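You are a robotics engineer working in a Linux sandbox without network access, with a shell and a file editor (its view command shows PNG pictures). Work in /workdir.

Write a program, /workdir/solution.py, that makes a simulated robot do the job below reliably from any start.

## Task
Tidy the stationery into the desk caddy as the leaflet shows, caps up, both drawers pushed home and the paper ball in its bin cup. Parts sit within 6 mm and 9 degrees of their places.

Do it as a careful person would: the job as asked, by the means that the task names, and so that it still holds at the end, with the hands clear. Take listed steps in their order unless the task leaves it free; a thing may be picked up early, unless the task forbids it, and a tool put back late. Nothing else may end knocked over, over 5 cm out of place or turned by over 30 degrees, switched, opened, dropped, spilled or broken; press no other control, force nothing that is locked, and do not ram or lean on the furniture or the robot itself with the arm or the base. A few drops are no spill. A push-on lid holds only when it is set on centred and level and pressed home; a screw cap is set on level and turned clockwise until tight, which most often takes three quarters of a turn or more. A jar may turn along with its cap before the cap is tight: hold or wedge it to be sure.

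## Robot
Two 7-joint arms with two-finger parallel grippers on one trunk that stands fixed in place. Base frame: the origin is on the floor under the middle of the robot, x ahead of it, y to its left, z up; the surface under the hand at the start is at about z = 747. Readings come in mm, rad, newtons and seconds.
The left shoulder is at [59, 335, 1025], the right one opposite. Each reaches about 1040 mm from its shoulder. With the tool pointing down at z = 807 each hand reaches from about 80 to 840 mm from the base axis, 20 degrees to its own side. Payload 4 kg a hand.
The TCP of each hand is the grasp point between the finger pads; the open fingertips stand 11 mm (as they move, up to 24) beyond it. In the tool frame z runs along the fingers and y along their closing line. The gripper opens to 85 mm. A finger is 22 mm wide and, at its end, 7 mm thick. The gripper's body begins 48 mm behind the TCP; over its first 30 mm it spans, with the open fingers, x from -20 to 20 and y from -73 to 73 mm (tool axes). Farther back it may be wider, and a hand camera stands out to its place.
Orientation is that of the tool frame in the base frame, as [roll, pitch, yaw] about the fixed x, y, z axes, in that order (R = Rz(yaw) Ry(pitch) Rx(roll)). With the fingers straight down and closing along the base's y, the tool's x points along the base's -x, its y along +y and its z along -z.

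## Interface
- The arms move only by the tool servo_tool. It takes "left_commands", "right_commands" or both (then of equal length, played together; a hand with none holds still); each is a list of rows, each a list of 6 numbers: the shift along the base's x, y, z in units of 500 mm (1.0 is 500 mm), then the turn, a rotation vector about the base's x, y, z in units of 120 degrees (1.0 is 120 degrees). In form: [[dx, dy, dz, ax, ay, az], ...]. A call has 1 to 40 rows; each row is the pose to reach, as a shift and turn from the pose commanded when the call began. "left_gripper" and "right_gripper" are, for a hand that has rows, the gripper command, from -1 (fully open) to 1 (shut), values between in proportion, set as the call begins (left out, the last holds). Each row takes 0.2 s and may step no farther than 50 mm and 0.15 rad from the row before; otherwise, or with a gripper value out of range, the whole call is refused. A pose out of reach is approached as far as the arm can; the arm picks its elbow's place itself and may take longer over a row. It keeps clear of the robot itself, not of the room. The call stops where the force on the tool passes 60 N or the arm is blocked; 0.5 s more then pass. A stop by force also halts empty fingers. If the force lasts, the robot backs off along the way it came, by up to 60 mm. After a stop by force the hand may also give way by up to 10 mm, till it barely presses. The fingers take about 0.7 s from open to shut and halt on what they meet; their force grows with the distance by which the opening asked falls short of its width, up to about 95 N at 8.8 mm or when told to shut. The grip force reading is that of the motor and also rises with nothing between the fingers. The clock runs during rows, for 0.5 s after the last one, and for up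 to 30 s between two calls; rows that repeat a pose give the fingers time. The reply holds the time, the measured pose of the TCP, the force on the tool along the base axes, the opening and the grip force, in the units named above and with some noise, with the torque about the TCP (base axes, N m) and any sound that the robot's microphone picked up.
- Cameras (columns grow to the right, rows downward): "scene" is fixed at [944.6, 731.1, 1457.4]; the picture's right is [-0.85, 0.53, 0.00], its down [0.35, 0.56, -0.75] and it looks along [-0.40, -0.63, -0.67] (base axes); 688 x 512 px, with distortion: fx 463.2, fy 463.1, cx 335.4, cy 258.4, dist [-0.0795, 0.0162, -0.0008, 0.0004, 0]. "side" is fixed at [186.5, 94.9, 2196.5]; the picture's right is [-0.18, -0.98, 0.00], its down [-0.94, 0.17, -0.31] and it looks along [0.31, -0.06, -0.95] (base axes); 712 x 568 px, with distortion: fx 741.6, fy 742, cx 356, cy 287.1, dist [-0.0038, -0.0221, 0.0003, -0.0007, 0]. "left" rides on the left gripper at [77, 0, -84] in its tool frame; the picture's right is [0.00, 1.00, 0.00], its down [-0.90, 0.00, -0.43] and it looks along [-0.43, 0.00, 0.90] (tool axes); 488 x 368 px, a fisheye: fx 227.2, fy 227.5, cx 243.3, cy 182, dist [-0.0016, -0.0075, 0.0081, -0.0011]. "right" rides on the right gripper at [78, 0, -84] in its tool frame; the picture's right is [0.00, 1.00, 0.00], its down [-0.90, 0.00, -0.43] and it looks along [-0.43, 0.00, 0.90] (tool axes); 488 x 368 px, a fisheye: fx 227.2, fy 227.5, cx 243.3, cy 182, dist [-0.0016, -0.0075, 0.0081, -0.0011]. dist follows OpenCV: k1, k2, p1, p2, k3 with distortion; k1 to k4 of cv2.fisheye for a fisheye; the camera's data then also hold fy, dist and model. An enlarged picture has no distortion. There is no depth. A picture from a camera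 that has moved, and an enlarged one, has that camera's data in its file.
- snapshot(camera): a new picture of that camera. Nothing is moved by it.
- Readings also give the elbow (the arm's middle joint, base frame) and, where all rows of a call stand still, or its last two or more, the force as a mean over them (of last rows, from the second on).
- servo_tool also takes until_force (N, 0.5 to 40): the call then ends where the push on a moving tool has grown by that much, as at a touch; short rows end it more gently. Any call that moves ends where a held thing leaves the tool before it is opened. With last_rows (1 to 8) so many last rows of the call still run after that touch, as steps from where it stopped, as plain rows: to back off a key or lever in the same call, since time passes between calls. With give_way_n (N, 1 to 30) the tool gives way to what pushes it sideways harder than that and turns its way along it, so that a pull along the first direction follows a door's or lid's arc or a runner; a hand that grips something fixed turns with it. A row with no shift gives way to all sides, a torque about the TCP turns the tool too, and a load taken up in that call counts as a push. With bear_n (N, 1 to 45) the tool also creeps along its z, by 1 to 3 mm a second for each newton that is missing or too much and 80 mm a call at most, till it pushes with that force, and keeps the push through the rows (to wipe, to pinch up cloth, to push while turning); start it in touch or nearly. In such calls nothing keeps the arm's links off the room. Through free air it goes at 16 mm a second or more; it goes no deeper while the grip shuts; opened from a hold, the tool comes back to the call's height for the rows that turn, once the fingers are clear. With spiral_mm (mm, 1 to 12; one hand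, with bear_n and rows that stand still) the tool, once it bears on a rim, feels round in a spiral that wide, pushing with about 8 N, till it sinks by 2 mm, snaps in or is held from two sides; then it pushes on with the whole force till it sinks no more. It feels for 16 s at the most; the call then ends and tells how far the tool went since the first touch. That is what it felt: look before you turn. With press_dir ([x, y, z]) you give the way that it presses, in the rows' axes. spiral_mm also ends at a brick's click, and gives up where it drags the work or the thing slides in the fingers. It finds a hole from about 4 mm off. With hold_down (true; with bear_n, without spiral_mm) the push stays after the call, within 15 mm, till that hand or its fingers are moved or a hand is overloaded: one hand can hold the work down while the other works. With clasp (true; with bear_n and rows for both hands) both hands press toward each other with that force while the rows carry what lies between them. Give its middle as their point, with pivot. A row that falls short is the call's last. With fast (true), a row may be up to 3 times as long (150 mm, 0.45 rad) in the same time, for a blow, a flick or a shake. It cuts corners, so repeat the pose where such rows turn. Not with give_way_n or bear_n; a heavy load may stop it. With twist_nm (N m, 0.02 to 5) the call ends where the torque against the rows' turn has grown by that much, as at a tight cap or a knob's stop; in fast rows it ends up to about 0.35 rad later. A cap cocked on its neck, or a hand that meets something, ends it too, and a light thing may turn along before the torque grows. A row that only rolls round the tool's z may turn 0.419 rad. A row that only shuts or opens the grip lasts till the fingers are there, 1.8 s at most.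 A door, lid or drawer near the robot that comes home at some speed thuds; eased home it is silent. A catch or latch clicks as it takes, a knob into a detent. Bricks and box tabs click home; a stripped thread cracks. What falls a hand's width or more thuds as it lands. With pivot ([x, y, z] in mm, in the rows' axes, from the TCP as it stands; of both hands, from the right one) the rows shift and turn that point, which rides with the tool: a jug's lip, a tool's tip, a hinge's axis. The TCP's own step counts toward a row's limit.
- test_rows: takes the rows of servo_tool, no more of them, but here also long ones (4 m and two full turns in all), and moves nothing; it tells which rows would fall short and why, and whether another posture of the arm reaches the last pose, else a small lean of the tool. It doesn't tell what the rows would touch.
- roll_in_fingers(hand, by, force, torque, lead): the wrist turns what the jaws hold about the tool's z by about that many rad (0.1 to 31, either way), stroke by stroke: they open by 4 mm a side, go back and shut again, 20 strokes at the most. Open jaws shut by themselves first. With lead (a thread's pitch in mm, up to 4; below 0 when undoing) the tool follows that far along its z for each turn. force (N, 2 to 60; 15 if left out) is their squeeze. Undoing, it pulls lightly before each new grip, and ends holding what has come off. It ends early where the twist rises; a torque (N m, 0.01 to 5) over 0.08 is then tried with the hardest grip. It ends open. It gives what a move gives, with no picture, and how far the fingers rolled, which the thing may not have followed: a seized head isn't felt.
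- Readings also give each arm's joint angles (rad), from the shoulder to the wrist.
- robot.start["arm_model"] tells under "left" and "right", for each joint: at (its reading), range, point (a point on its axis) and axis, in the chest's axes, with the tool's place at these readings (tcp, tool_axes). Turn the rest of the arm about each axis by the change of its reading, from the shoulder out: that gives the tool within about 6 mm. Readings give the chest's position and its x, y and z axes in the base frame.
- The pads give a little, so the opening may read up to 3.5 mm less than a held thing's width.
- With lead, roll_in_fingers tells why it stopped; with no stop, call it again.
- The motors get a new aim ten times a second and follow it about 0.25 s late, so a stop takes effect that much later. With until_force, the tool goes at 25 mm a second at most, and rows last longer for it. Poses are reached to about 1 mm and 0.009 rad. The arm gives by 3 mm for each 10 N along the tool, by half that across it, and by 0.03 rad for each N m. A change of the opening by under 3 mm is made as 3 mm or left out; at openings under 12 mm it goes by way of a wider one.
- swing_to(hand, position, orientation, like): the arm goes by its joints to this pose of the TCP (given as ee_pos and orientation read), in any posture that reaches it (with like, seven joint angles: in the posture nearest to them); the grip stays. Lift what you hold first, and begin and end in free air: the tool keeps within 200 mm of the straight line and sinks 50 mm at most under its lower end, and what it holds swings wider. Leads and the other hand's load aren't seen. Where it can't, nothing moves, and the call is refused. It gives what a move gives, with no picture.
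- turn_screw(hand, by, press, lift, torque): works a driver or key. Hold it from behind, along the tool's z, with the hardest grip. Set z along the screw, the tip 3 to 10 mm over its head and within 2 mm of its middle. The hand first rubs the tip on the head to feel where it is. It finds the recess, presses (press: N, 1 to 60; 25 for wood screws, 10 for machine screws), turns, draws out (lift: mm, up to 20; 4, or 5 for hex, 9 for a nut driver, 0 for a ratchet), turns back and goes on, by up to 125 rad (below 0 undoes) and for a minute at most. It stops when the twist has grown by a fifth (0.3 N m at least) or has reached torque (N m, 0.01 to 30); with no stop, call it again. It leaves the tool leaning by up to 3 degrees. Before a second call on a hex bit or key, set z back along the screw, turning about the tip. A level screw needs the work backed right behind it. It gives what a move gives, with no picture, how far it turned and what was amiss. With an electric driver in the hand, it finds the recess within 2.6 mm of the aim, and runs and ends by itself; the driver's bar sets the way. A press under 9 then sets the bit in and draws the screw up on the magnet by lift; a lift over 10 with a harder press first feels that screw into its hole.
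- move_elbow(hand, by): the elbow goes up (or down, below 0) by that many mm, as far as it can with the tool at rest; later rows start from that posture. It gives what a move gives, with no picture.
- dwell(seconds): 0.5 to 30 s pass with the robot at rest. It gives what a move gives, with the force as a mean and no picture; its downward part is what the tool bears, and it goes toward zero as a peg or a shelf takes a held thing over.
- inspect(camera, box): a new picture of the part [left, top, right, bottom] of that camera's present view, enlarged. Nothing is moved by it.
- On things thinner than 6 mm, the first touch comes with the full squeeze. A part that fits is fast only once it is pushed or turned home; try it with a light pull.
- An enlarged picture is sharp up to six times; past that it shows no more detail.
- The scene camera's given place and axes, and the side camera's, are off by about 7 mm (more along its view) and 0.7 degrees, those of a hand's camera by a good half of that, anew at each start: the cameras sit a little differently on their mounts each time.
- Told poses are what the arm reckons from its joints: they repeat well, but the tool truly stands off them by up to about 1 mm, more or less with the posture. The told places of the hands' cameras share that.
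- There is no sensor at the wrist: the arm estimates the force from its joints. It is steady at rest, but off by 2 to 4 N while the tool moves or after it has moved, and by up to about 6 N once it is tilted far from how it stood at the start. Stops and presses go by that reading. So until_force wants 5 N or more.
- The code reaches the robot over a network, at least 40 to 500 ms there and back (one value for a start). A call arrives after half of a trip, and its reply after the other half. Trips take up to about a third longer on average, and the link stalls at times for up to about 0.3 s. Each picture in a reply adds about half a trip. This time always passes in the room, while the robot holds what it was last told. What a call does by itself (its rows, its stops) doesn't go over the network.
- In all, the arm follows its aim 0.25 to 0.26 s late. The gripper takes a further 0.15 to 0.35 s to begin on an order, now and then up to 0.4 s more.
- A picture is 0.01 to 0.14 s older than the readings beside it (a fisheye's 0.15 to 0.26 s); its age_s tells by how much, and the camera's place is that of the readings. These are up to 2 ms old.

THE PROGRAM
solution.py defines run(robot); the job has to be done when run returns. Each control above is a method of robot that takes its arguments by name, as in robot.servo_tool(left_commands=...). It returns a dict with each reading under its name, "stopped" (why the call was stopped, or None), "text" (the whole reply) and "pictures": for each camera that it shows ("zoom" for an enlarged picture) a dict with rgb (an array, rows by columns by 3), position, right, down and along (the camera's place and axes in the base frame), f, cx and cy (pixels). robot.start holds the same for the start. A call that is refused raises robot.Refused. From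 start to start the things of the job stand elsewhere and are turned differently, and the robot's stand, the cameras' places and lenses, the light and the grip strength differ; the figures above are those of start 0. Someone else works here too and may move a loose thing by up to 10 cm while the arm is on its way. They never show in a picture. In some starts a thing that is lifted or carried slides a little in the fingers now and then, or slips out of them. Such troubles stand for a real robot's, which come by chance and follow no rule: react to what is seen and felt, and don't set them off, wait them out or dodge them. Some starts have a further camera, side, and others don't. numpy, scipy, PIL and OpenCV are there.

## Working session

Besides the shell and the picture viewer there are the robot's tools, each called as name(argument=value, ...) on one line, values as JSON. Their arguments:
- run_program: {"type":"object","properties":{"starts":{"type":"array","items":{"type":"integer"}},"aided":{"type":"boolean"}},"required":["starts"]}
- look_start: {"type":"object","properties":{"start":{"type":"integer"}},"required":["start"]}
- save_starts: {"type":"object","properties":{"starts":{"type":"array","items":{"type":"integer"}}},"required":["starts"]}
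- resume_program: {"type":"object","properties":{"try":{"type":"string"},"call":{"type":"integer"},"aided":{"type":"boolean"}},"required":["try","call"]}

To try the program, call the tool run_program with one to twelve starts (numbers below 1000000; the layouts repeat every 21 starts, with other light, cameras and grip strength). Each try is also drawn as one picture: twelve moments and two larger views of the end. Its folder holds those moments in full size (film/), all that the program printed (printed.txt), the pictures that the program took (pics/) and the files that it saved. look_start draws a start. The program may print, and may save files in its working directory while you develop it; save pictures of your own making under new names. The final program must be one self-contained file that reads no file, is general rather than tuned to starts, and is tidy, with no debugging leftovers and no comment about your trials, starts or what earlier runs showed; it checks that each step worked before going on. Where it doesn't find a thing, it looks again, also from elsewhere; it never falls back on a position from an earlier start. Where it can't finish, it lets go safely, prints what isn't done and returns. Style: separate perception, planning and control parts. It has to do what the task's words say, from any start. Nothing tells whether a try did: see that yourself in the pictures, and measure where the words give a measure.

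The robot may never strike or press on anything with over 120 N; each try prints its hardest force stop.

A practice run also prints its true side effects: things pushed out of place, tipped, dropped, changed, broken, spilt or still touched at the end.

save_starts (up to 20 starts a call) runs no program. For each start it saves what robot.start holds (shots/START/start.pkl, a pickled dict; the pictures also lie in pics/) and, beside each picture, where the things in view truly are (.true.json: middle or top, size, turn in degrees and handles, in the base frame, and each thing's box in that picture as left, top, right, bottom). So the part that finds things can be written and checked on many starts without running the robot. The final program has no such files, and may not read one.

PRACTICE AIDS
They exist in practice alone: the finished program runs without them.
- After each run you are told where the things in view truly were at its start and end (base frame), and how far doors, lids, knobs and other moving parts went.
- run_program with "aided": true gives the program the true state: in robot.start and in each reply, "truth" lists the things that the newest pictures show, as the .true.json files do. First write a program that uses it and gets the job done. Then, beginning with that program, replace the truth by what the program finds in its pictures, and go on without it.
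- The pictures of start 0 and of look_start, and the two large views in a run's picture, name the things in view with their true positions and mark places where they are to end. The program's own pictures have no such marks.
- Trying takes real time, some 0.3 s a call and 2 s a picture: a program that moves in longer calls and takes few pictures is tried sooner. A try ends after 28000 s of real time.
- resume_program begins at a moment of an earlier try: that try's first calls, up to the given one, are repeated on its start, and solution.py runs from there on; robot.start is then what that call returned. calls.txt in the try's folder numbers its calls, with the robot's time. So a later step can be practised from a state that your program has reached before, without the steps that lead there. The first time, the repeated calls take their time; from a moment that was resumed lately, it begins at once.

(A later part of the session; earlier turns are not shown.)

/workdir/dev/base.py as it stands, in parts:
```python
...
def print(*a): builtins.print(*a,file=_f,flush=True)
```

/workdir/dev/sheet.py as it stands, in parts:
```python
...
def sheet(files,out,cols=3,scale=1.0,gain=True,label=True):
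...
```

```bash
cd /workdir && cat dev/lib.py dev/kit.py dev/m_caddy.py dev/m_parts.py dev/tr.py dev/sheet.py dev/rect.py
```

```text
import sys,glob,pickle,os,time
sys.path.insert(0,'/workdir/dev')
_parts=sorted(glob.glob('/workdir/src/*.py'))
for _p in _parts: exec(compile(open(_p).read(),_p,'exec'))
np.set_printoptions(precision=2,suppress=True,linewidth=170)
def draw(view,things,others=Solids(),k=1,gain=True):
    im=view.image[:,:,::-1].copy()
    if gain: im=255*(im/np.percentile(im,99.5)).clip(0,1)**0.7
    im=cv2.resize(im.astype(np.uint8),None,fx=k,fy=k,interpolation=cv2.INTER_CUBIC)
    for t in things:
        m=Match(t,view,sum((u.solids(1.0) for u in things if u is not t),others),3)
        if not len(m.points): continue
        near=(m.strength*np.exp(-0.5*(m.offsets/np.maximum(1,.45*m.fineness)[:,None])**2)).max(1)
        for p,n in zip(m.pixels,near): cv2.circle(im,tuple(int(round(x*16)) for x in (p+.5)*k-.5),14,(0,255,0) if n>0.4 else (0,0,255),-1,cv2.LINE_AA,4)
    return im
def fitdims(build,x0,things,views,doubts,prior=2.0,rounds=(3,2,1.2,.8,.5,.5),free=None):
    """alternate pose fits and Gauss-Newton on the shape's dimensions (dict name->value)"""
    x=dict(x0); names=[n for n in x if free is None or n in free]
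    cols={};count=len(names)
    for u,d in doubts.items(): cols[u]=slice(count,count+d.shape[1]); count+=d.shape[1]
    change=np.zeros(count)
    for reach in rounds:
      for it in range(3):
        sh=build(x); alts=[build({**x,n:x[n]+1e-4}) for n in names]
        N=np.eye(count); b=-change.copy()
        for t in things:
          t.shape=sh
          for v in views:
            w=max(.7,.5*reach*v.focal/v.project(t.pose[:3,3])[1]); m=Match(t,v,Solids(),2.5*w)
            if len(m.points)<4: continue
            world,miss,wt=m.pull(w); g=m.gradient(world); rows=np.zeros((len(world),count))
            for u,blk in _effects(m,world):
                if u in doubts: rows[:,cols[u]]=blk@doubts[u]
            for i,a in enumerate(alts):
                if len(a.edges)!=len(sh.edges): continue
                t.shape=a; p=outline(t,v.pose[:3,3])[0][m.index]; t.shape=sh
                rows[:,i]=np.sum(g*((p-m.points)@t.pose[:3,:3].T*t.scale),1)/1e-4*prior
            wt=wt/(0.5+w**2+(0.4*m.fineness)**2); N+=rows.T@(rows*wt[:,None]); b+=rows.T@(wt*miss)
        st=np.linalg.solve(N,b); change+=st
        for i,n in enumerate(names): x[n]+=st[i]*prior
        for u,d in doubts.items():
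            mv=d@st[cols[u]]; u.pose,u.scale=nudged(u.pose,mv[:6]),u.scale*(1+mv[6])
    for t in things: t.shape=build(x)
    sd=np.sqrt(np.diag(np.linalg.inv(N)))[:len(names)]*prior
    print(' '.join(f'{n}={x[n]:.2f}'+(f'(±{e:.1f})' if e>0.15 else '') for n,e in zip(names,sd)))
    return x
class T0(Unknown):
    def __init__(s,shape,pose,scale): Unknown.__init__(s,pose,scale); s.shape=shape
    def solids(s,grow=0.): return s.shape.solids.placed(s.pose,s.scale,grow)
NOBALLS=np.zeros((0,4))
import pickle, time, builtins
_f=open('log.txt','w')
def log(*a): builtins.print(*a,file=_f,flush=True)
np.set_printoptions(precision=3,suppress=True,linewidth=160)
DOWN=np.diag([-1.,1,-1])
class D:
    def __init__(s,robot):
        s.r=robot; s.last=robot.start; s.views=[]
        s.arms={h:Arm(h,robot.start) for h in('left','right')}
    def pose(s,h): return frame(Rotation.from_euler('xyz',s.last[h+'_orientation']).as_matrix(),s.last[h+'_ee_pos'])
    def q(s,h): return np.array(s.last[h+'_joint angles'])
    def swing(s,h,T,idx=None):
        a=s.arms[h]; J,c=a.postures(T[None]); J,c=J[0],c[0]
        c=c+0.05*np.sum((J-s.q(h))**2,-1)
        k=np.argmin(c) if idx is None else idx
        if not np.isfinite(c[k]): log('unreachable',T[:3,3]); return False
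        q,ok=a.solve(T,J[k]); t=time.time(); t0=s.last['time_s']; q0=s.q(h)
        try: s.last=s.r.swing_to(hand=h,position=T[:3,3].tolist(),orientation=Rotation.from_matrix(T[:3,:3]).as_euler('xyz').tolist(),like=q.tolist())
        except s.r.Refused as e: log('refused',e,q0,q); return False
        log('swing',h,ok,'dq',round(np.abs(q-q0).max(),2),'qerr',round(np.abs(s.q(h)-q).max(),3),'err',step_between(T,s.pose(h)),s.last['stopped'],'sim',round(s.last['time_s']-t0,1),'rt',round(time.time()-t,1))
        return True
    def line(s,h,T,step=30,hold=1,grip=None,quiet=False,**kw):
        d=step_between(s.pose(h),T); n=int(max(np.linalg.norm(d[:3])/step,np.linalg.norm(d[3:])/0.13))+1
        rows=[list(np.r_[d[:3]/500,d[3:]/np.radians(120)]*min(i/n,1)) for i in range(1,n+1+hold)]
        a={h+'_commands':rows}; q0=s.q(h)
        if grip is not None: a[h+'_gripper']=grip
        s.last=s.r.servo_tool(**a,**kw)
        if not quiet: log('line',h,'err',step_between(T,s.pose(h)),s.last['stopped'],'dq',s.q(h)-q0,'F',s.last[h+'_wrist_force'],'w',s.last[h+'_gripper_width'],s.last[h+'_finger_force'])
    def grip(s,h,g,n=1):
        s.last=s.r.servo_tool(**{h+'_commands':[[0]*6]*n,h+'_gripper':g}); log('grip',g,s.last[h+'_gripper_width'],s.last[h+'_finger_force'],s.last['time_s'])
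    def zoom(s,h,P,rad,tag=''):
        T=s.pose(h); c=apply(inverse(T),[P])[0]-[77,0,-84]
        c=np.array([c[1],-.9*c[0]-.43*c[2],-.43*c[0]+.9*c[2]])
        r=np.hypot(c[0],c[1]); t=np.arctan2(r,c[2]); u=np.array([243.3,182])+227.2*t*c[:2]/r; k=227*rad/np.linalg.norm(c)
        b=[max(0,u[0]-k),max(0,u[1]-k),min(488,u[0]+k),min(368,u[1]+k)]
        r=s.r.inspect(camera=h,box=[int(x) for x in b])
        s.views.append(dict(hand=h,pic=r['pictures']['zoom'],tool={k:s.pose(k) for k in s.arms},width={k:s.last[k+'_gripper_width'] for k in s.arms},tag=tag,truth=r.get('truth')))
    def viewpose(s,P,dist,az,tilt,flip=False):
        R=turn(EZ,az)@turn(EY,-(tilt-0.2))@DOWN
        if flip: R=turn(EZ,az)@turn(EY,-(tilt+0.2))@turn(EZ,np.pi)@DOWN
        cam=np.array(P)-R@unit([-.2,0,.98])*dist
        return frame(R,cam-R@np.array([77,0,-84]))
    def save(s): pickle.dump(s.views,open('views.pkl','wb'))
exec(open('/workdir/dev/lib.py').read())
from sheet import sheet
def build(x):
    g=type('X',(),x); s=Shape(3.0); H=g.H
    s.solid([-g.L,-g.W,0],[g.L,g.W,41]); s.solid([-g.L,-g.W,0],[-58,g.W,H]); s.solid([58,-g.W,0],[g.L,g.W,H]); s.solid([-g.L,25,0],[g.L,g.W,H]); s.solid([-g.L,-g.W,0],[g.L,-66,H])
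    f=g.fil
    for sg in(-1,1):
        s.line([-85,sg*(g.W-f),H-f],[85,sg*(g.W-f),H-f],EZ,sg*EY,f); s.line([sg*(g.L-f),-65,H-f],[sg*(g.L-f),65,H-f],EZ,sg*EX,f)
        s.line([-85,sg*g.W,g.z0],[85,sg*g.W,g.z0],-EZ,sg*EY); s.line([sg*g.L,-65,g.z0],[sg*g.L,65,g.z0],-EZ,sg*EX)
        for t in(-1,1): s.line([sg*(g.L-g.rc),t*(g.W-g.rc),4],[sg*(g.L-g.rc),t*(g.W-g.rc),49],sg*EX,t*EY,g.rc)
    s.rim([-57.8,-65.8,g.tz],[57.8,24.95,g.tz],EZ,1)
    for n in('pu','me','st','tr'): s.rim([x[n+'x0'],x[n+'y0'],H],[x[n+'x1'],x[n+'y1'],H],EZ)
    for n in('fl','pa','or','gr'): s.ring([x[n+'x'],x[n+'y'],H],x[n+'r'],1,-1)
    s.ring([g.pgx,g.pgy,g.pgz],g.pgr,1,0); s.ring([g.pgx,g.pgy,g.pgz2],g.pgr2,1,1)
    s.rim([g.fx0,g.fy0,g.fz],[g.fx1,g.fy1,g.fz],EZ)
    s.rim([g.b0,-g.W,g.bz0],[g.b1,-g.W,g.bz1],-EY); s.rim([g.b2,-g.W,g.bz0],[g.b3,-g.W,g.bz1],-EY)
    s.solid([g.cx-41,g.cy-41,0],[g.cx+41,g.cy+41,g.cz],True)
    s.ring([g.cx,g.cy,g.cz-2],g.cr-2,1,1,2.0)
    s.ring([g.cx,g.cy,g.cbz],g.cr2,-1,1)
    return s
x=dict(L=88.8,W=68.8,H=51.4,fil=0.6,z0=1,rc=3,tz=43.5,cbz=1,pux0=-85.9,pux1=-26.8,puy0=28,puy1=65.9,mex0=-23.8,mex1=52.6,mey0=28,mey1=65.9,stx0=-85.9,stx1=-61.2,sty0=-7.4,sty1=25,trx0=-57.8,trx1=57.8,try0=-65.8,try1=25,
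 flx=-73.6,fly=-42.9,flr=12.2,pax=70.8,pay=47,par=13.3,orx=73.7,ory=.1,orr=9,grx=73.7,gry=-43.9,grr=9,pgx=-27.7,pgy=-21,pgz=56.3,pgr=8.5,pgz2=53.4,pgr2=11.4,fx0=12.8,fx1=46.5,fy0=-48.5,fy1=6.5,fz=48,b0=-57.8,b1=-1.5,b2=1.5,b3=57.8,bz0=5.5,bz1=40.8,cx=132,cy=19,cz=96.3,cr=43.2,cr2=40)
V=[v for v in pickle.load(open('runs/008_start7/views.pkl','rb')) if v['tag']=='caddy']
mounts={h:Unknown() for h in('left','right')}
views=[View(v['pic'],v['tool'][v['hand']],mounts[v['hand']],NOBALLS) for v in V]
s=256/263.5; R=turn(EZ,np.radians(-84))
c=T0(build(x),frame(R,np.array([655,-27,743.])-R[:,0]*42*s),s)
db={c:doubt(10,[.3,.3,2])}|{m:doubt(4,.4) for m in mounts.values()}
t=time.time();print(fit([c],views,db,reaches=(10,6,4,2,1,.6)),time.time()-t)
db|={v.error:doubt(.4,.05) for v in views}
x=fitdims(build,x,[c],views,db,free=[k for k in x if k not in('fil','H')],rounds=(1.2,1,.8,.5,.5))
print(c.pose); 
for m in mounts.values(): print(step_between(np.eye(4),m.pose)*[1,1,1,57.3,57.3,57.3])
print('errs',np.std([step_between(np.eye(4),v.error.pose)*[1,1,1,57.3,57.3,57.3] for v in views],0), fit([c],views,{c:doubt(.1)},reaches=(.5,)))
pickle.dump(({h:m.pose for h,m in mounts.items()},c.pose,x),open('my/cal7.pkl','wb'))
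#(views[k],[c],k=1.3) for k in (0,1,10,11,28,31)],'my/a.png',3,gain=False)
exec(open('/workdir/dev/m_rect.py').read().split("if __name__")[0])
def X(x): return type('X',(),x)
def punch(x):
    g=X(x); s=Shape(3.)
    s.box([-g.sx,-g.sy,0],[g.sx,g.sy,g.sz],None,1.5)
    s.solid([-47,-23,4],[47,25,9])
    for a in(-1,1):
        s.box(np.r_[sorted([a*g.c0,a*g.c1])[0],g.cy0,g.cz0],np.r_[sorted([a*g.c0,a*g.c1])[1],g.cy1,g.cz],None,1.3)
    s.box([-g.lx,g.ly0,g.lz0],[g.lx,g.ly1,g.lz1],None,2.)
    s.rim([-g.wx,g.wy,g.lz1-.6],[g.wx,40,g.lz1-.6],EZ)
    return s
def stapler(x):
    g=X(x); s=Shape(3.)
    s.box([g.b0,-g.by,0],[g.b1,g.by,g.bz],None,2)
    s.box([g.t0,-g.ty,g.tz0],[g.t1,g.ty,g.tz1],None,g.f)
    s.box([g.h0,-g.hy,5],[g.h1,g.hy,21],None,1.5)
    s.box([g.m0,-g.my,g.mz],[24,g.my,21],None,.3)
    return s
def drawer(x):
    g=X(x); s=Shape(3.)
    s.box([-g.w,g.y0,0],[g.w,g.y1,g.h],None,.3)
    s.rim([-g.iw,g.iy0,g.h],[g.iw,g.iy1,g.h],EZ)
    s.box([-g.k,g.ky,g.kz0],[g.k,g.y0+1,g.kz1],None,1.2)
    return s
def box(x):
    g=X(x); s=Shape(3.); s.box([-g.a,-g.b,0],[g.a,g.b,g.c],None,.2); return s
def tape(x):
    g=X(x); s=Shape(3.); s.cylinder(g.r,0,g.h,None,.3); s.ring([0,0,g.h],g.ri,1,-1); s.ring([0,0,g.h],g.rc,1,0); return s
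def paste(x):
    g=X(x); s=Shape(3.); s.cylinder(g.r,0,g.z,None,1,ends=(-1,)); s.cylinder(g.rc,g.z,g.h,None,1.5,ends=(1,)); return s
def fluid(x):
    g=X(x); s=Shape(3.); s.cylinder(g.r,0,g.z,None,1.5,ends=(-1,)); s.cylinder(g.rc,g.z2,g.h,None,.7); return s
def marker(x):
    g=X(x); s=Shape(3.); s.cylinder(g.r,0,g.z0,None,1.5,ends=(-1,)); s.cylinder(g.rc,g.z1,g.h,None,2.5,ends=(1,)); s.ring([0,0,g.z0],g.r,0,1); s.ring([0,0,g.z1],g.r,0,1); return s
def flat(c,yaw): return frame(turn(EZ,np.radians(yaw)),np.r_[c,Z])
def lying(c,yaw):
    R=turn(EZ,np.radians(yaw))@turn(EX,-np.pi/2); return frame(R,np.r_[c,Z+8]-R[:,2]*63.5*s)
jobs=[('punch',punch,dict(sx=50,sy=27.8,sz=4,c0=46.3,c1=49.3,cy0=-21.5,cy1=27,cz0=9,cz=31,lx=49.5,ly0=-27.3,ly1=21.5,lz0=30,lz1=34.6,wx=31,wy=-4),flat((590,467),127),[0,1,2,3]),
('stapler',stapler,dict(b0=-47,b1=47,by=10.5,bz=6,t0=-46.5,t1=47,ty=10.4,tz0=20,tz1=28.8,f=3,h0=23,h1=47,hy=10.3,m0=-43,my=6.5,mz=11),flat((430,311),-146),[4,5,6,7]),
('drawer',drawer,dict(w=27.3,y0=-37.5,y1=54,h=34,iw=25,iy0=-35,iy1=51.7,k=4.7,ky=-54,kz0=9,kz1=30),flat((607,176),-84),[8,9,10,11]),
('black',drawer,dict(w=27.3,y0=-37.5,y1=54,h=34,iw=25,iy0=-35,iy1=51.7,k=4.7,ky=-54,kz0=9,kz1=30),flat((481,-116),-142),[34,35]),
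('staples',box,dict(a=16.3,b=26.8,c=19.4),flat((652,317),159),[14,15]),('memo',box,dict(a=36.5,b=17.3,c=73),flat((689,-228),117),[28,29]),
('tape',tape,dict(r=24,h=15.6,ri=12.2,rc=14.2),flat((722,198),0),[12,13]),('paste',paste,dict(r=12,rc=12.5,z=60,h=94.5),flat((777,-392),0),[30,31]),
('fluid',fluid,dict(r=11.4,z=40,rc=7.2,z2=46,h=72),flat((817,-21),0),[32,33]),
('green',marker,dict(r=8,rc=8.5,z0=82,z1=86,h=127),lying((552,-306),-102),[24,25]),('orange',marker,dict(r=8,rc=8.5,z0=82,z1=86,h=127),lying((595,-377),100),[26,27])]
ims=[]
for n,b,x,pose,ks in jobs:
    t=T0(b(x),pose,s); W=[vs[k] for k in ks]
    db={t:doubt([2,2,.15],[0,0,2])}|{v.error:doubt(.25,.03) for v in W}
    fit([t],W,db,reaches=(2,1,.6)); print(n,end=' ')
    fitdims(b,x,[t],W,db,prior=1.,rounds=(1.5,1,.7,.5,.5)); print('   ',t.pose[:3,3],round(fit([t],W,{t:doubt(.01)},reaches=(.5,))[0],2))
    if n in('punch','stapler','paste','fluid','green'): ims+=[draw(v,[t]) for v in W[(1 if len(W)==4 else 1):][:2]]
sheet(ims,'my/a.png',4,0.9,gain=False)
G=[v for v in pickle.load(open('runs/008_start7/views.pkl','rb')) if v['tag']!='caddy']
ims=[]
for k,U,O,ur,vr,kk in((0,EX,[0,-10,0],(-60,105),(-30,135),3),(3,EY,[15,0,0],(-80,80),(-30,135),3),(7,EY,[15,0,0],(-80,80),(-30,135),3),(2,EX,[0,0,0],(-120,120),(100,400),1.65),(9,EY,[0,0,0],(-120,120),(100,400),1.65)):
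    g=G[k]; v=View(g['pic'],g['tool']['right'],mounts['right'],NOBALLS); T=g['tool']['left']
    ims.append(rectify(lambda P:v.project(apply(T,P))[0],g['pic']['rgb'],O,U,-EZ,ur,vr,kk,10 if kk>2 else 20))
sheet(ims,'my/b.png',3,gain=False)
import json,glob,pickle,sys
def truth(s):
    seen=[]
    for f in sorted(glob.glob(f'/workdir/shots/{s}/pics/*.true.json')):
        for t in json.load(open(f))['things']:
            if not any(u['name']==t['name'] and u['centre']==t['centre'] for u in seen): seen.append(t)
    return seen
if __name__=='__main__':
  for s in map(int,sys.argv[1:]):
    d=pickle.load(open(f'/workdir/shots/{s}/start.pkl','rb'))
    print('start',s,list(d['pictures']),d['left_ee_pos'],d['right_ee_pos'], d['pictures']['scene']['position'])
    for t in sorted(truth(s),key=lambda t:t['name']): print('  ',t['name'],t['centre'],t['size'],t['yaw'],t['tilt'],t['foot_top_z'], {k:v for k,v in t.items() if k not in('name','centre','size','yaw','tilt','foot_top_z','box')} or '')
import cv2,numpy as np,glob,sys
def sheet(files,out,cols=3,scale=1.0,gain=True,label=True):
    ims=[]
    for f in files:
        i=cv2.imread(f) if isinstance(f,str) else f
        if gain:
            i=np.clip(255*(i/np.percentile(i,99.5))**0.75,0,255).astype(np.uint8)
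        if scale!=1: i=cv2.resize(i,None,fx=scale,fy=scale,interpolation=cv2.INTER_CUBIC if scale>1 else cv2.INTER_AREA)
        if label and isinstance(f,str): cv2.putText(i,f.split('/')[-1][:-4],(3,14),0,0.5,(0,255,255),1)
        ims.append(i)
    H=max(i.shape[0] for i in ims);W=max(i.shape[1] for i in ims)
    ims=[cv2.copyMakeBorder(i,0,H-i.shape[0],0,W-i.shape[1],0) for i in ims]
    while len(ims)%cols: ims.append(ims[0]*0)
    cv2.imwrite(out,np.vstack([np.hstack(ims[k:k+cols]) for k in range(0,len(ims),cols)]))
if __name__=='__main__':
    sheet(sys.argv[4:],sys.argv[1],int(sys.argv[2]),float(sys.argv[3]))
import numpy as np,cv2
def rectify(projf,rgb,O,U,V,ur,vr,k=5,grid=10,gain=True):
    """plane O+u*U+v*V; image x=u, y=-v"""
    u,v=np.meshgrid(np.arange(ur[0],ur[1],1/k),np.arange(vr[1],vr[0],-1/k))
    P=np.asarray(O)+u[...,None]*np.asarray(U)+v[...,None]*np.asarray(V)
    px=projf(P.reshape(-1,3)).reshape(u.shape+(2,)).astype(np.float32)
    im=cv2.remap(rgb[:,:,::-1],px[...,0],px[...,1],cv2.INTER_CUBIC)
    if gain: im=np.clip(255*(im/np.percentile(im,99))**0.6,0,255).astype(np.uint8)
    o=im.copy()
    for a in range(int(np.ceil(ur[0]/grid))*grid,int(ur[1]),grid):
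        x=int(round((a-ur[0])*k)); cv2.line(o,(x,0),(x,o.shape[0]),(0,0,255) if a==0 else (255,200,0),1); 
    for a in range(int(np.ceil(vr[0]/grid))*grid,int(vr[1]),grid):
        y=int(round((vr[1]-a)*k)); cv2.line(o,(0,y),(o.shape[1],y),(0,0,255) if a==0 else (255,200,0),1)
    im=cv2.addWeighted(im,0.7,o,0.3,0)
    for a in range(int(np.ceil(ur[0]/grid))*grid,int(ur[1]),grid*(1 if k*grid>35 else 2)): cv2.putText(im,str(a),(int((a-ur[0])*k)-8,10),0,0.35,(0,0,255),1)
    for a in range(int(np.ceil(vr[0]/grid))*grid,int(vr[1]),grid): cv2.putText(im,str(a),(0,int((vr[1]-a)*k)+3),0,0.35,(0,0,255),1)
    return im
def pin(p):
    def f(P):
        c=(P-p['position'])@np.array([p['right'],p['down'],p['along']]).T
        return np.c_[p['cx']+p['f']*c[:,0]/c[:,2],p['cy']+p['f']*c[:,1]/c[:,2]]
    return f
```

View /workdir/start0/pics/000_scene.png

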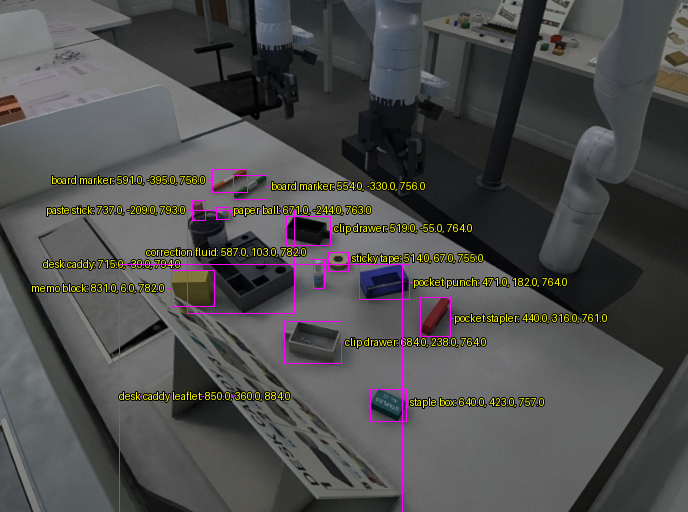

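View /workdir/start0/pics/000_side.png

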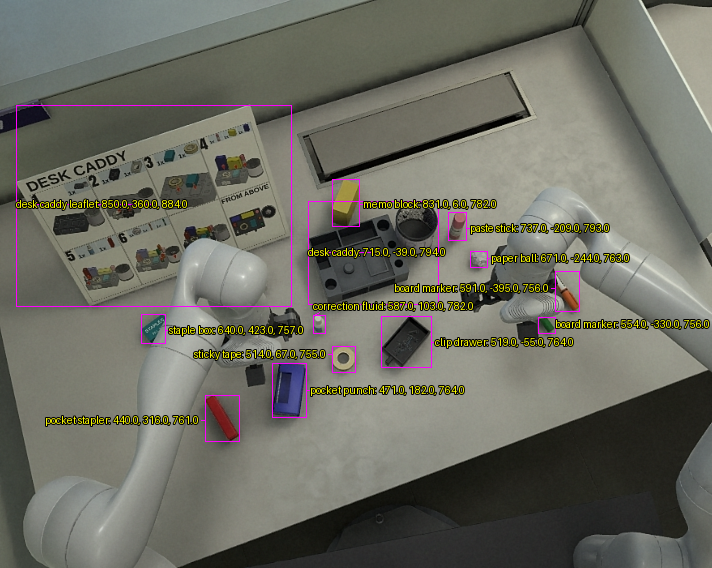

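```bash
cd /workdir && ls shots/0 shots/0/pics runs/006_start0 runs/006_start0/pics runs/007_start7 runs/008_start7 && cat shots/0/pics/*scene.true.json | head -c 4000
```

```text
runs/006_start0:
calls.txt
film
film.png
pics
printed.txt
solution.py

runs/006_start0/pics:
000_left.json
000_left.png
000_right.json
000_right.png
000_scene.json
000_scene.png
000_side.json
000_side.png
003_left.json
003_left.png
006_left.json
006_left.png
007_zoom.json
007_zoom.png
008_left.json
008_left.png
009_zoom.json
009_zoom.png
010_left.json
010_left.png
011_zoom.json
011_zoom.png

runs/007_start7:
calls.txt
film
film.png
log.txt
pics
printed.txt
solution.py
views.pkl

runs/008_start7:
calls.txt
film
film.png
log.txt
pics
printed.txt
solution.py
views.pkl

shots/0:
pics
start.pkl

shots/0/pics:
000_left.json
000_left.png
000_left.true.json
000_right.json
000_right.png
000_right.true.json
000_scene.json
000_scene.png
000_scene.true.json
000_side.json
000_side.png
000_side.true.json
{"time_s": 0.0, "things": [{"name": "desk caddy", "centre": [715.0, -39.0, 794.0], "size": [253.0, 133.0, 93.0], "yaw": -82.0, "tilt": 0, "foot_top_z": [747.0, 840.0], "box": [187, 210, 294, 313]}, {"name": "pocket punch", "centre": [471.0, 182.0, 764.0], "size": [96.0, 54.0, 33.0], "yaw": -16.0, "tilt": 0, "foot_top_z": [747.0, 781.0], "box": [359, 264, 409, 299]}, {"name": "pocket stapler", "centre": [440.0, 316.0, 761.0], "size": [91.0, 20.0, 28.0], "yaw": 23.0, "tilt": 0, "foot_top_z": [747.0, 775.0], "box": [420, 297, 450, 336]}, {"name": "memo block", "centre": [831.0, 6.0, 782.0], "size": [70.0, 33.0, 70.0], "yaw": -30.0, "tilt": 0, "foot_top_z": [747.0, 818.0], "box": [171, 270, 214, 306]}, {"name": "paste stick", "centre": [737.0, -209.0, 793.0], "size": [24.0, 24.0, 91.0], "yaw": -130.0, "tilt": 0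, "foot_top_z": [747.0, 838.0], "box": [192, 200, 205, 220]}, {"name": "correction fluid", "centre": [587.0, 103.0, 782.0], "size": [22.0, 22.0, 69.0], "yaw": -170.0, "tilt": 0, "foot_top_z": [747.0, 817.0], "box": [313, 259, 324, 288]}, {"name": "board marker", "centre": [554.0, -330.0, 756.0], "size": [17.0, 19.0, 122.0], "yaw": -68.0, "tilt": 90, "foot_top_z": [743.0, 769.0], "box": [233, 175, 267, 199]}, {"name": "board marker", "centre": [591.0, -395.0, 756.0], "size": [17.0, 19.0, 122.0], "yaw": 109.0, "tilt": 90, "foot_top_z": [743.0, 769.0], "box": [212, 169, 247, 192]}, {"name": "sticky tape", "centre": [514.0, 67.0, 755.0], "size": [46.0, 46.0, 15.0], "yaw": 173.0, "tilt": 0, "foot_top_z": [747.0, 762.0], "box": [328, 252, 348, 271]}, {"name": "staple box", "centre": [640.0, 423.0, 757.0], "size": [31.0, 52.0, 19.0], "yaw": -152.0, "tilt": 0, "foot_top_z": [747.0, 766.0], "box": [370, 389, 406, 421]}, {"name": "clip drawer", "centre": [684.0, 238.0, 764.0], "size": [53.0, 104.0, 33.0], "yaw": 42.0, "tilt": 0, "foot_top_z": [747.0, 780.0], "box": [284, 321, 341, 363]}, {"name": "clip drawer", "centre": [519.0, -55.0, 764.0], "size": [53.0, 104.0, 33.0], "yaw": -141.0, "tilt": 0, "foot_top_z": [747.0, 780.0], "box": [286, 216, 330, 245]}, {"name": "paper ball", "centre": [671.0, -244.0, 763.0], "size": [32.0, 35.0, 31.0], "yaw": -83.0, "tilt": 0, "foot_top_z": [747.0, 778.0], "box": [216, 207, 229, 219]}, {"name": "desk caddy leaflet", "centre": [850.0, 360.0, 884.0], "size": [432.0, 198.0, 273.0], "yaw": -79.0, "tilt": 0, "foot_top_z": [747.0, 1020.0], "box": [119, 264, 402, 529]}]}
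```

```bash
cd /workdir && python3 dev/sheet.py my/a.png 2 1.5 runs/006_start0/pics/007_zoom.png runs/006_start0/pics/009_zoom.png runs/006_start0/pics/011_zoom.png runs/006_start0/pics/006_left.png && cat runs/006_start0/solution.py | tail -40
```

```text
    return np.c_[p['cx']+p['f']*x,p['cy']+p.get('fy',p['f'])*y]
class B:
    def __init__(s,robot): s.r=robot; s.last=robot.start; s.log=[]
    def pose(s,h): return np.array(s.last[h+'_ee_pos']),Rot.from_euler('xyz',s.last[h+'_orientation']).as_matrix()
    def go(s,h,p,R,step=45,grip=None,**kw):
        p0,R0=s.pose(h); d=np.array(p)-p0; w=Rot.from_matrix(R@R0.T).as_rotvec()
        n=int(max(np.linalg.norm(d)/step,np.linalg.norm(w)/0.13))+1
        rows=[list(np.r_[d*i/n/500,w*i/n/np.radians(120)]) for i in range(1,n+1)]
        rows+=rows[-1:]
        a={h+'_commands':rows}
        if grip is not None: a[h+'_gripper']=grip
        t=time.time()
        s.last=s.r.servo_tool(**a,**kw)
        p1,R1=s.pose(h)
        print('go',h,np.round(p),'err',np.round(p1-p,1),np.round(Rot.from_matrix(R1@R.T).as_rotvec(),3),s.last['stopped'],'rt',round(time.time()-t,1),list(s.last['pictures']))
        return s.last
    def zoom(s,cam,P,rad):
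        p=s.last['pictures'].get(cam) or s.r.snapshot(camera=cam)['pictures'][cam]
        u=proj(p,P)[0]; k=p['f']*rad/np.linalg.norm(np.array(P)-p['position'])
        H,W=p['rgb'].shape[:2]
        b=[max(0,u[0]-k*W/H),max(0,u[1]-k),min(W,u[0]+k*W/H),min(H,u[1]+k)]
        t=time.time()
        r=s.r.inspect(camera=cam,box=[int(x) for x in b])
        print('zoom',b,r['text'][:100],round(time.time()-t,1))
        return r['pictures']['zoom']
def run(robot):
    b=B(robot)
    T=robot.start['truth']
    c=[t for t in T if t['name']=='desk caddy'][0]
    b.go('right',[450,-400,1100],DOWN)
    r=b.go('left',[600,280,1100],Ry(-0.6)@DOWN)
    r=robot.snapshot(camera='left')
    L=[t for t in r['truth'] if 'leaflet' in t['name']][0]
    print(L)
    P=np.array(L['centre']);a=np.radians(L['yaw'])
    ex=np.array([np.cos(a),np.sin(a),0]); ey=np.array([-np.sin(a),np.cos(a),0])
    r=b.go('left',P-ey*230+ex*80+[0,0,170],Rz(a+np.pi/2)@Ry(-0.55)@DOWN)
    b.zoom('left',P+ex*150-ey*45-[0,0,75],55)
    b.zoom('left',P+ex*50-ey*45-[0,0,75],55)
    b.zoom('left',P,170)
```

View /workdir/my/a.png

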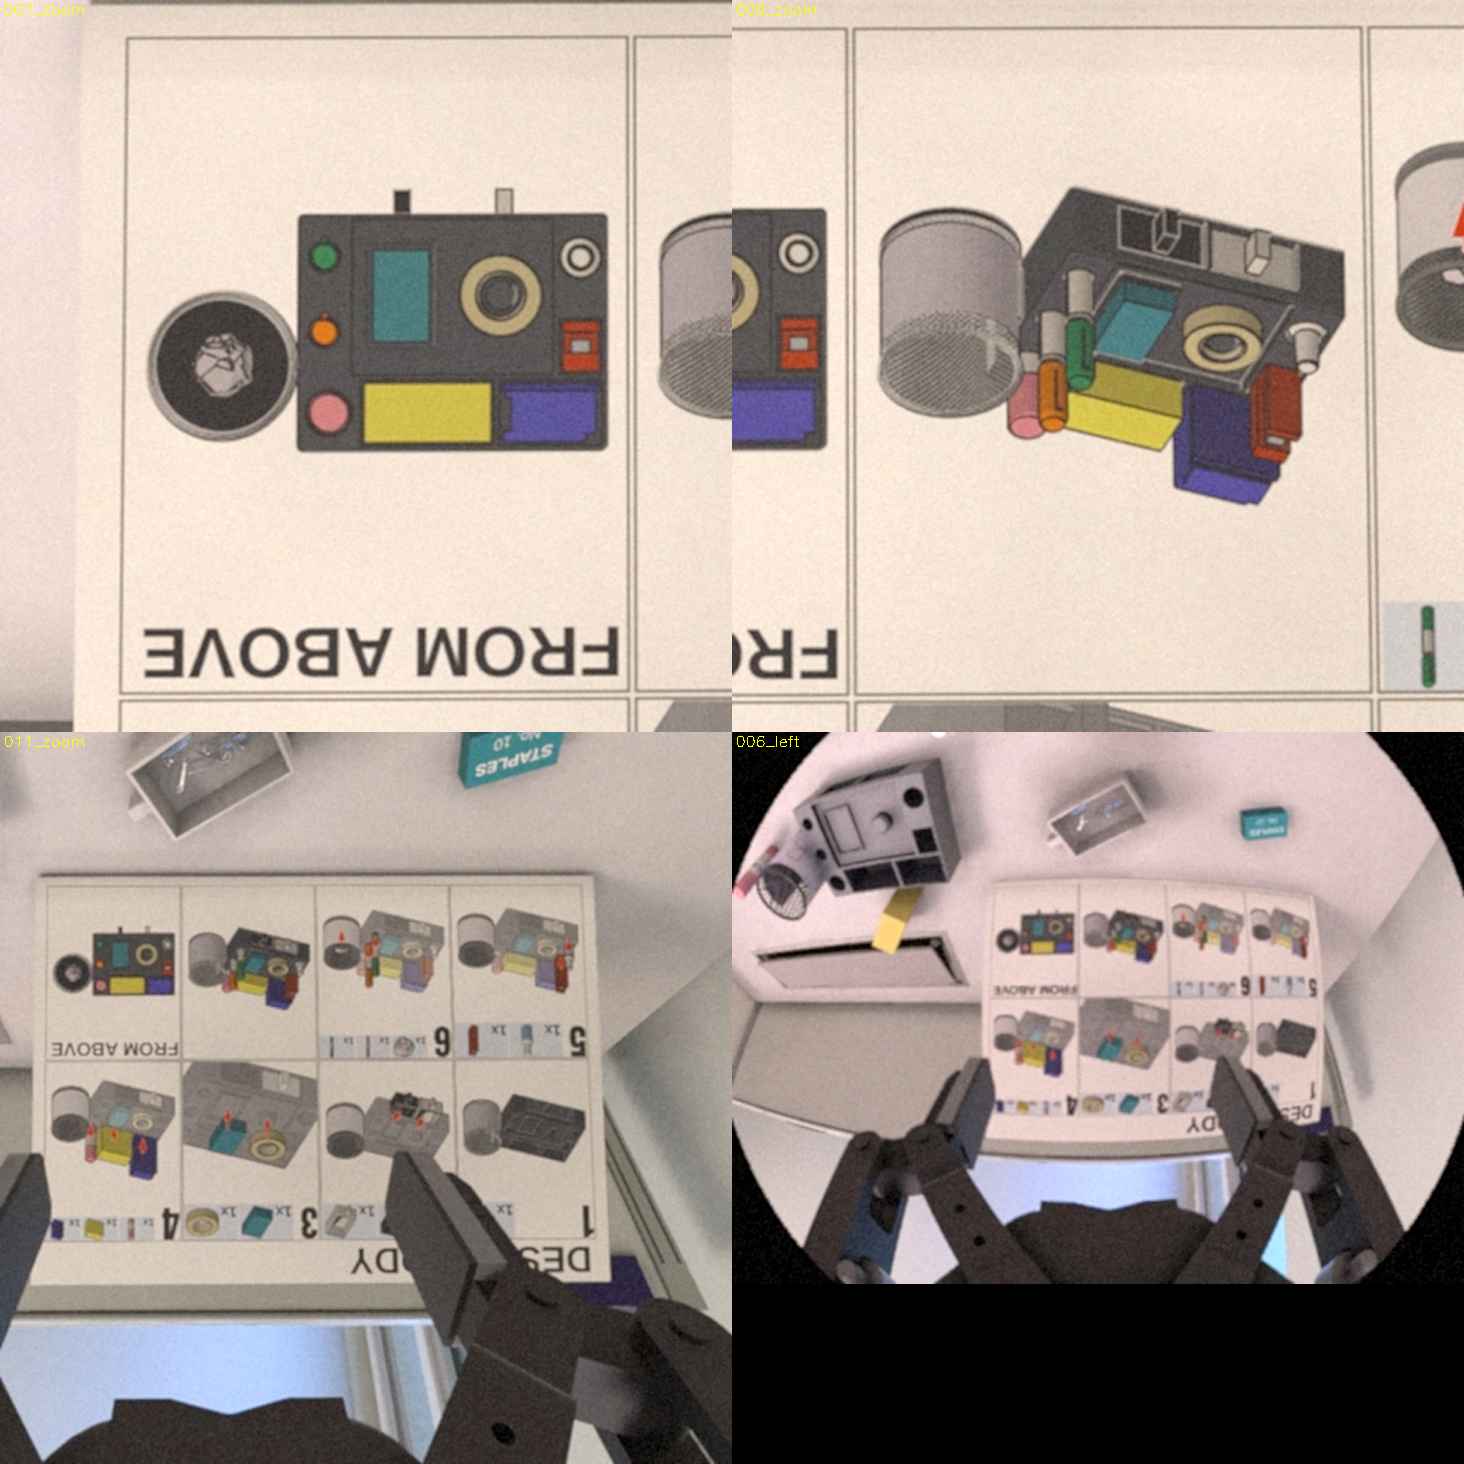

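```bash
cd /workdir && python3 - <<'E'
import sys; sys.path.insert(0,'dev')
from sheet import sheet
import pickle
V=pickle.load(open('runs/007_start7/views.pkl','rb'))
print([(i,v['tag']) for i,v in enumerate(V)])
sheet([V[k]['pic']['rgb'][:,:,::-1].copy() for k in (0,1,2,3,5,6,9,13,15,25,31,33,35,29,36 if len(V)>36 else 27,17)],'my/a.png',4,0.75)
E
```

```text
Traceback (most recent call last):
  File "<stdin>", line 5, in <module>
KeyError: 'tag'
```

View /workdir/my/a.png

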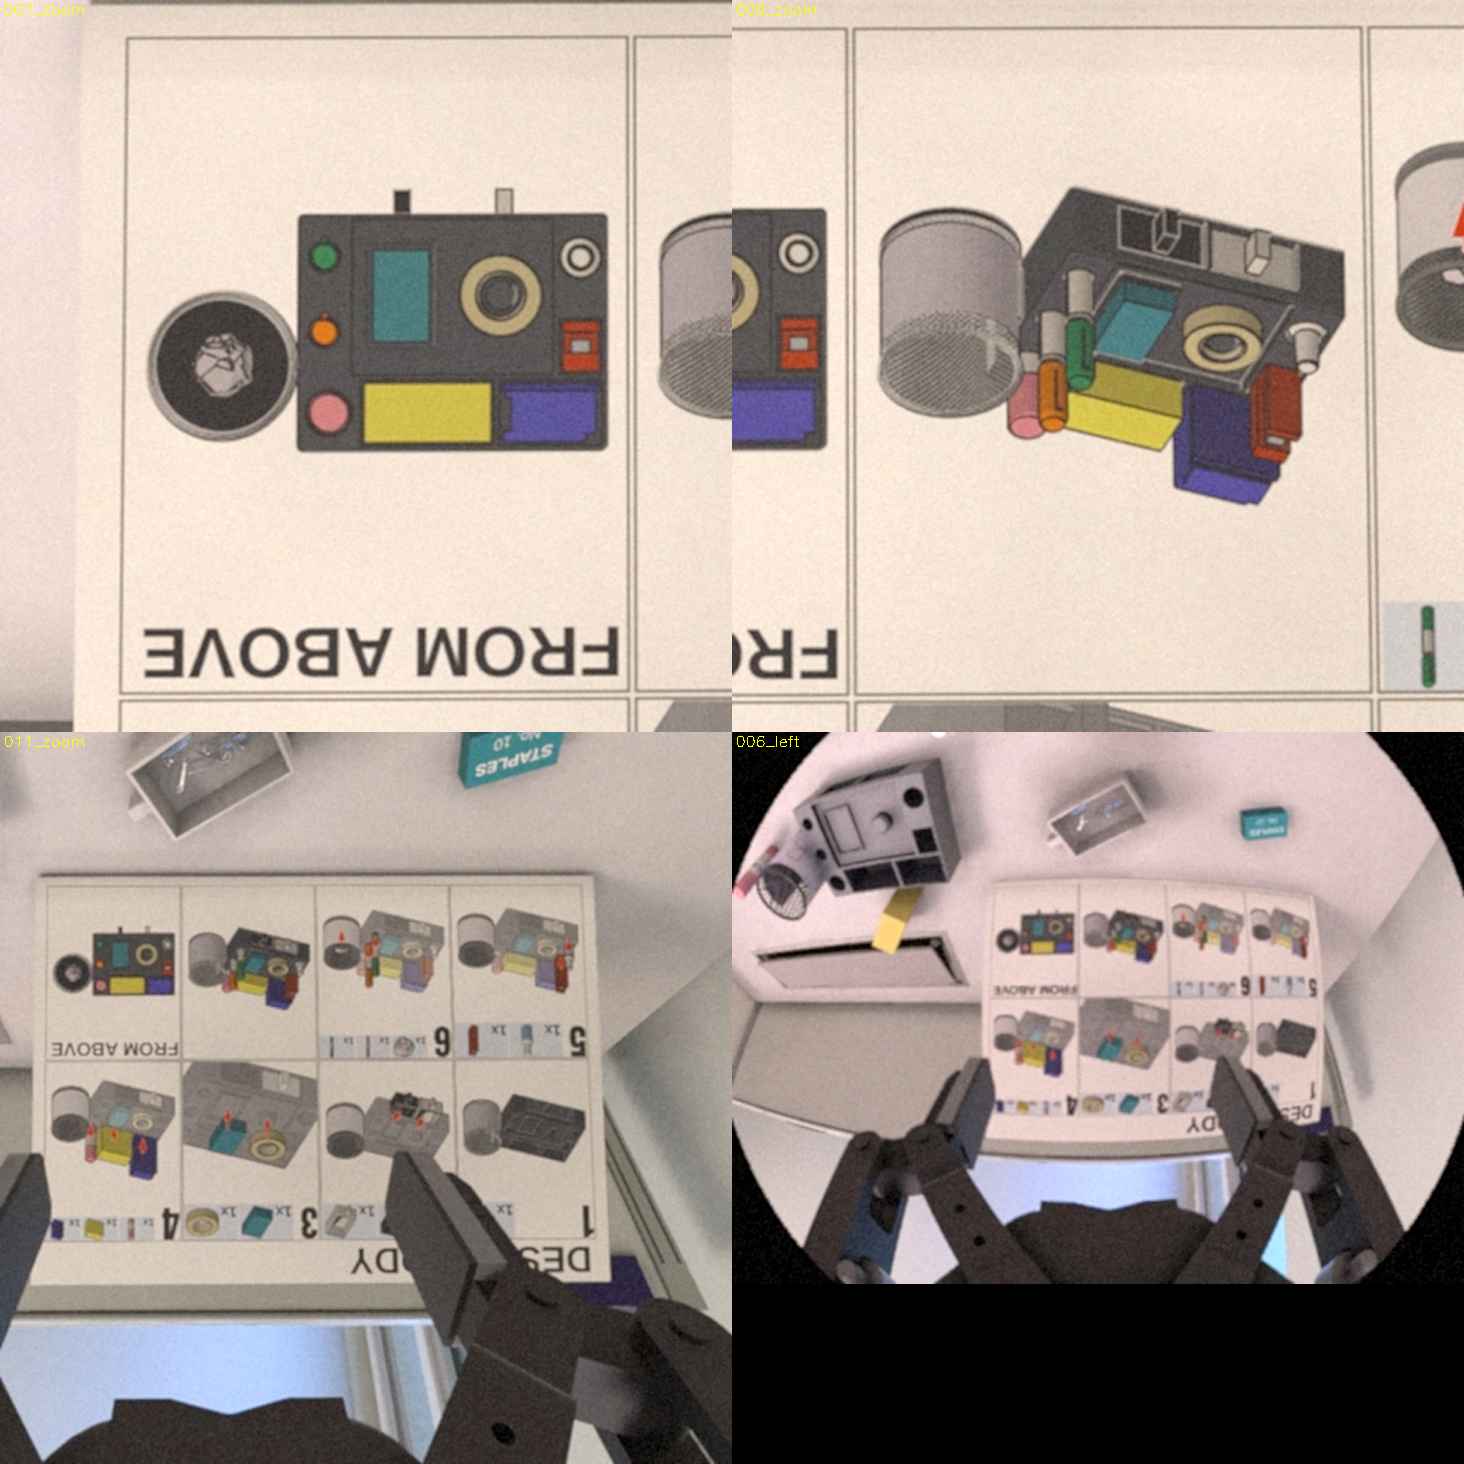

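```bash
cd /workdir && cat dev/m_rect.py; python3 - <<'E'
import sys; sys.path.insert(0,'dev')
from sheet import sheet
import pickle
V=pickle.load(open('runs/007_start7/views.pkl','rb'))
print(len(V),V[0].keys())
sheet([V[k]['pic']['rgb'][:,:,::-1].copy() for k in (0,1,2,3,5,6,9,13,15,25,31,33,35,29,len(V)-1,17)],'my/a.png',4,0.75)
E
```

```text
exec(open('/workdir/dev/lib.py').read())
from rect import *; from sheet import sheet
M,cp,x=pickle.load(open('my/cal7.pkl','rb')); mounts={h:Unknown(m) for h,m in M.items()}
V=pickle.load(open('runs/007_start7/views.pkl','rb')); s=256/263.5; Z=cp[2,3]
vs=[View(v['pic'],frame(v['pose'][1],v['pose'][0]),mounts[v['hand']],NOBALLS) for v in V]
def R(k,c,yaw,O,U,W,ur,vr,kk=5,grid=5):
    r=turn(EZ,np.radians(yaw))*s; v=vs[k]
    return rectify(lambda P:v.project(P)[0],V[k]['pic']['rgb'],np.r_[c,Z]+r@O,r@U,r@W,ur,vr,kk,grid)
if __name__=='__main__':
  pu=(590,467),127; st=(430,311),-146; dr=(607,176),-84
  ims=[R(0,*pu,[0,0,34],EX,EY,(-55,55),(-35,35)),R(2,*pu,[50,0,0],EY,EZ,(-55,55),(-5,45)),R(3,*pu,[0,28,0],EX,EZ,(-55,55),(-5,45)),
     R(4,*st,[0,0,28.5],EX,EY,(-55,55),(-20,20)),R(6,*st,[0,-10.5,0],EX,EZ,(-55,55),(-5,45)),R(8,*dr,[0,0,34],EY,EX,(-58,52),(-35,35)),
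     R(9,*dr,[0,-54,0],EX,EZ,(-55,55),(-5,45)),R(10,*dr,[-5,0,0],EY,EZ,(-58,52),(-5,45)),R(24,(552,-306),-102,[0,0,9],EY,EX,(-70,70),(-20,20),3.9),
     R(33,(817,-21),-90,[0,0,0],EX,EZ,(-55,55),(-5,80),4),R(31,(777,-392),-90,[0,0,0],EX,EZ,(-55,55),(-5,100),3.3),R(12,(722,198),0,[0,0,15.5],EX,EY,(-35,35),(-30,30))]
  sheet(ims,'my/a.png',3,gain=False)
38 dict_keys(['hand', 'pic', 'pose', 'P'])
```

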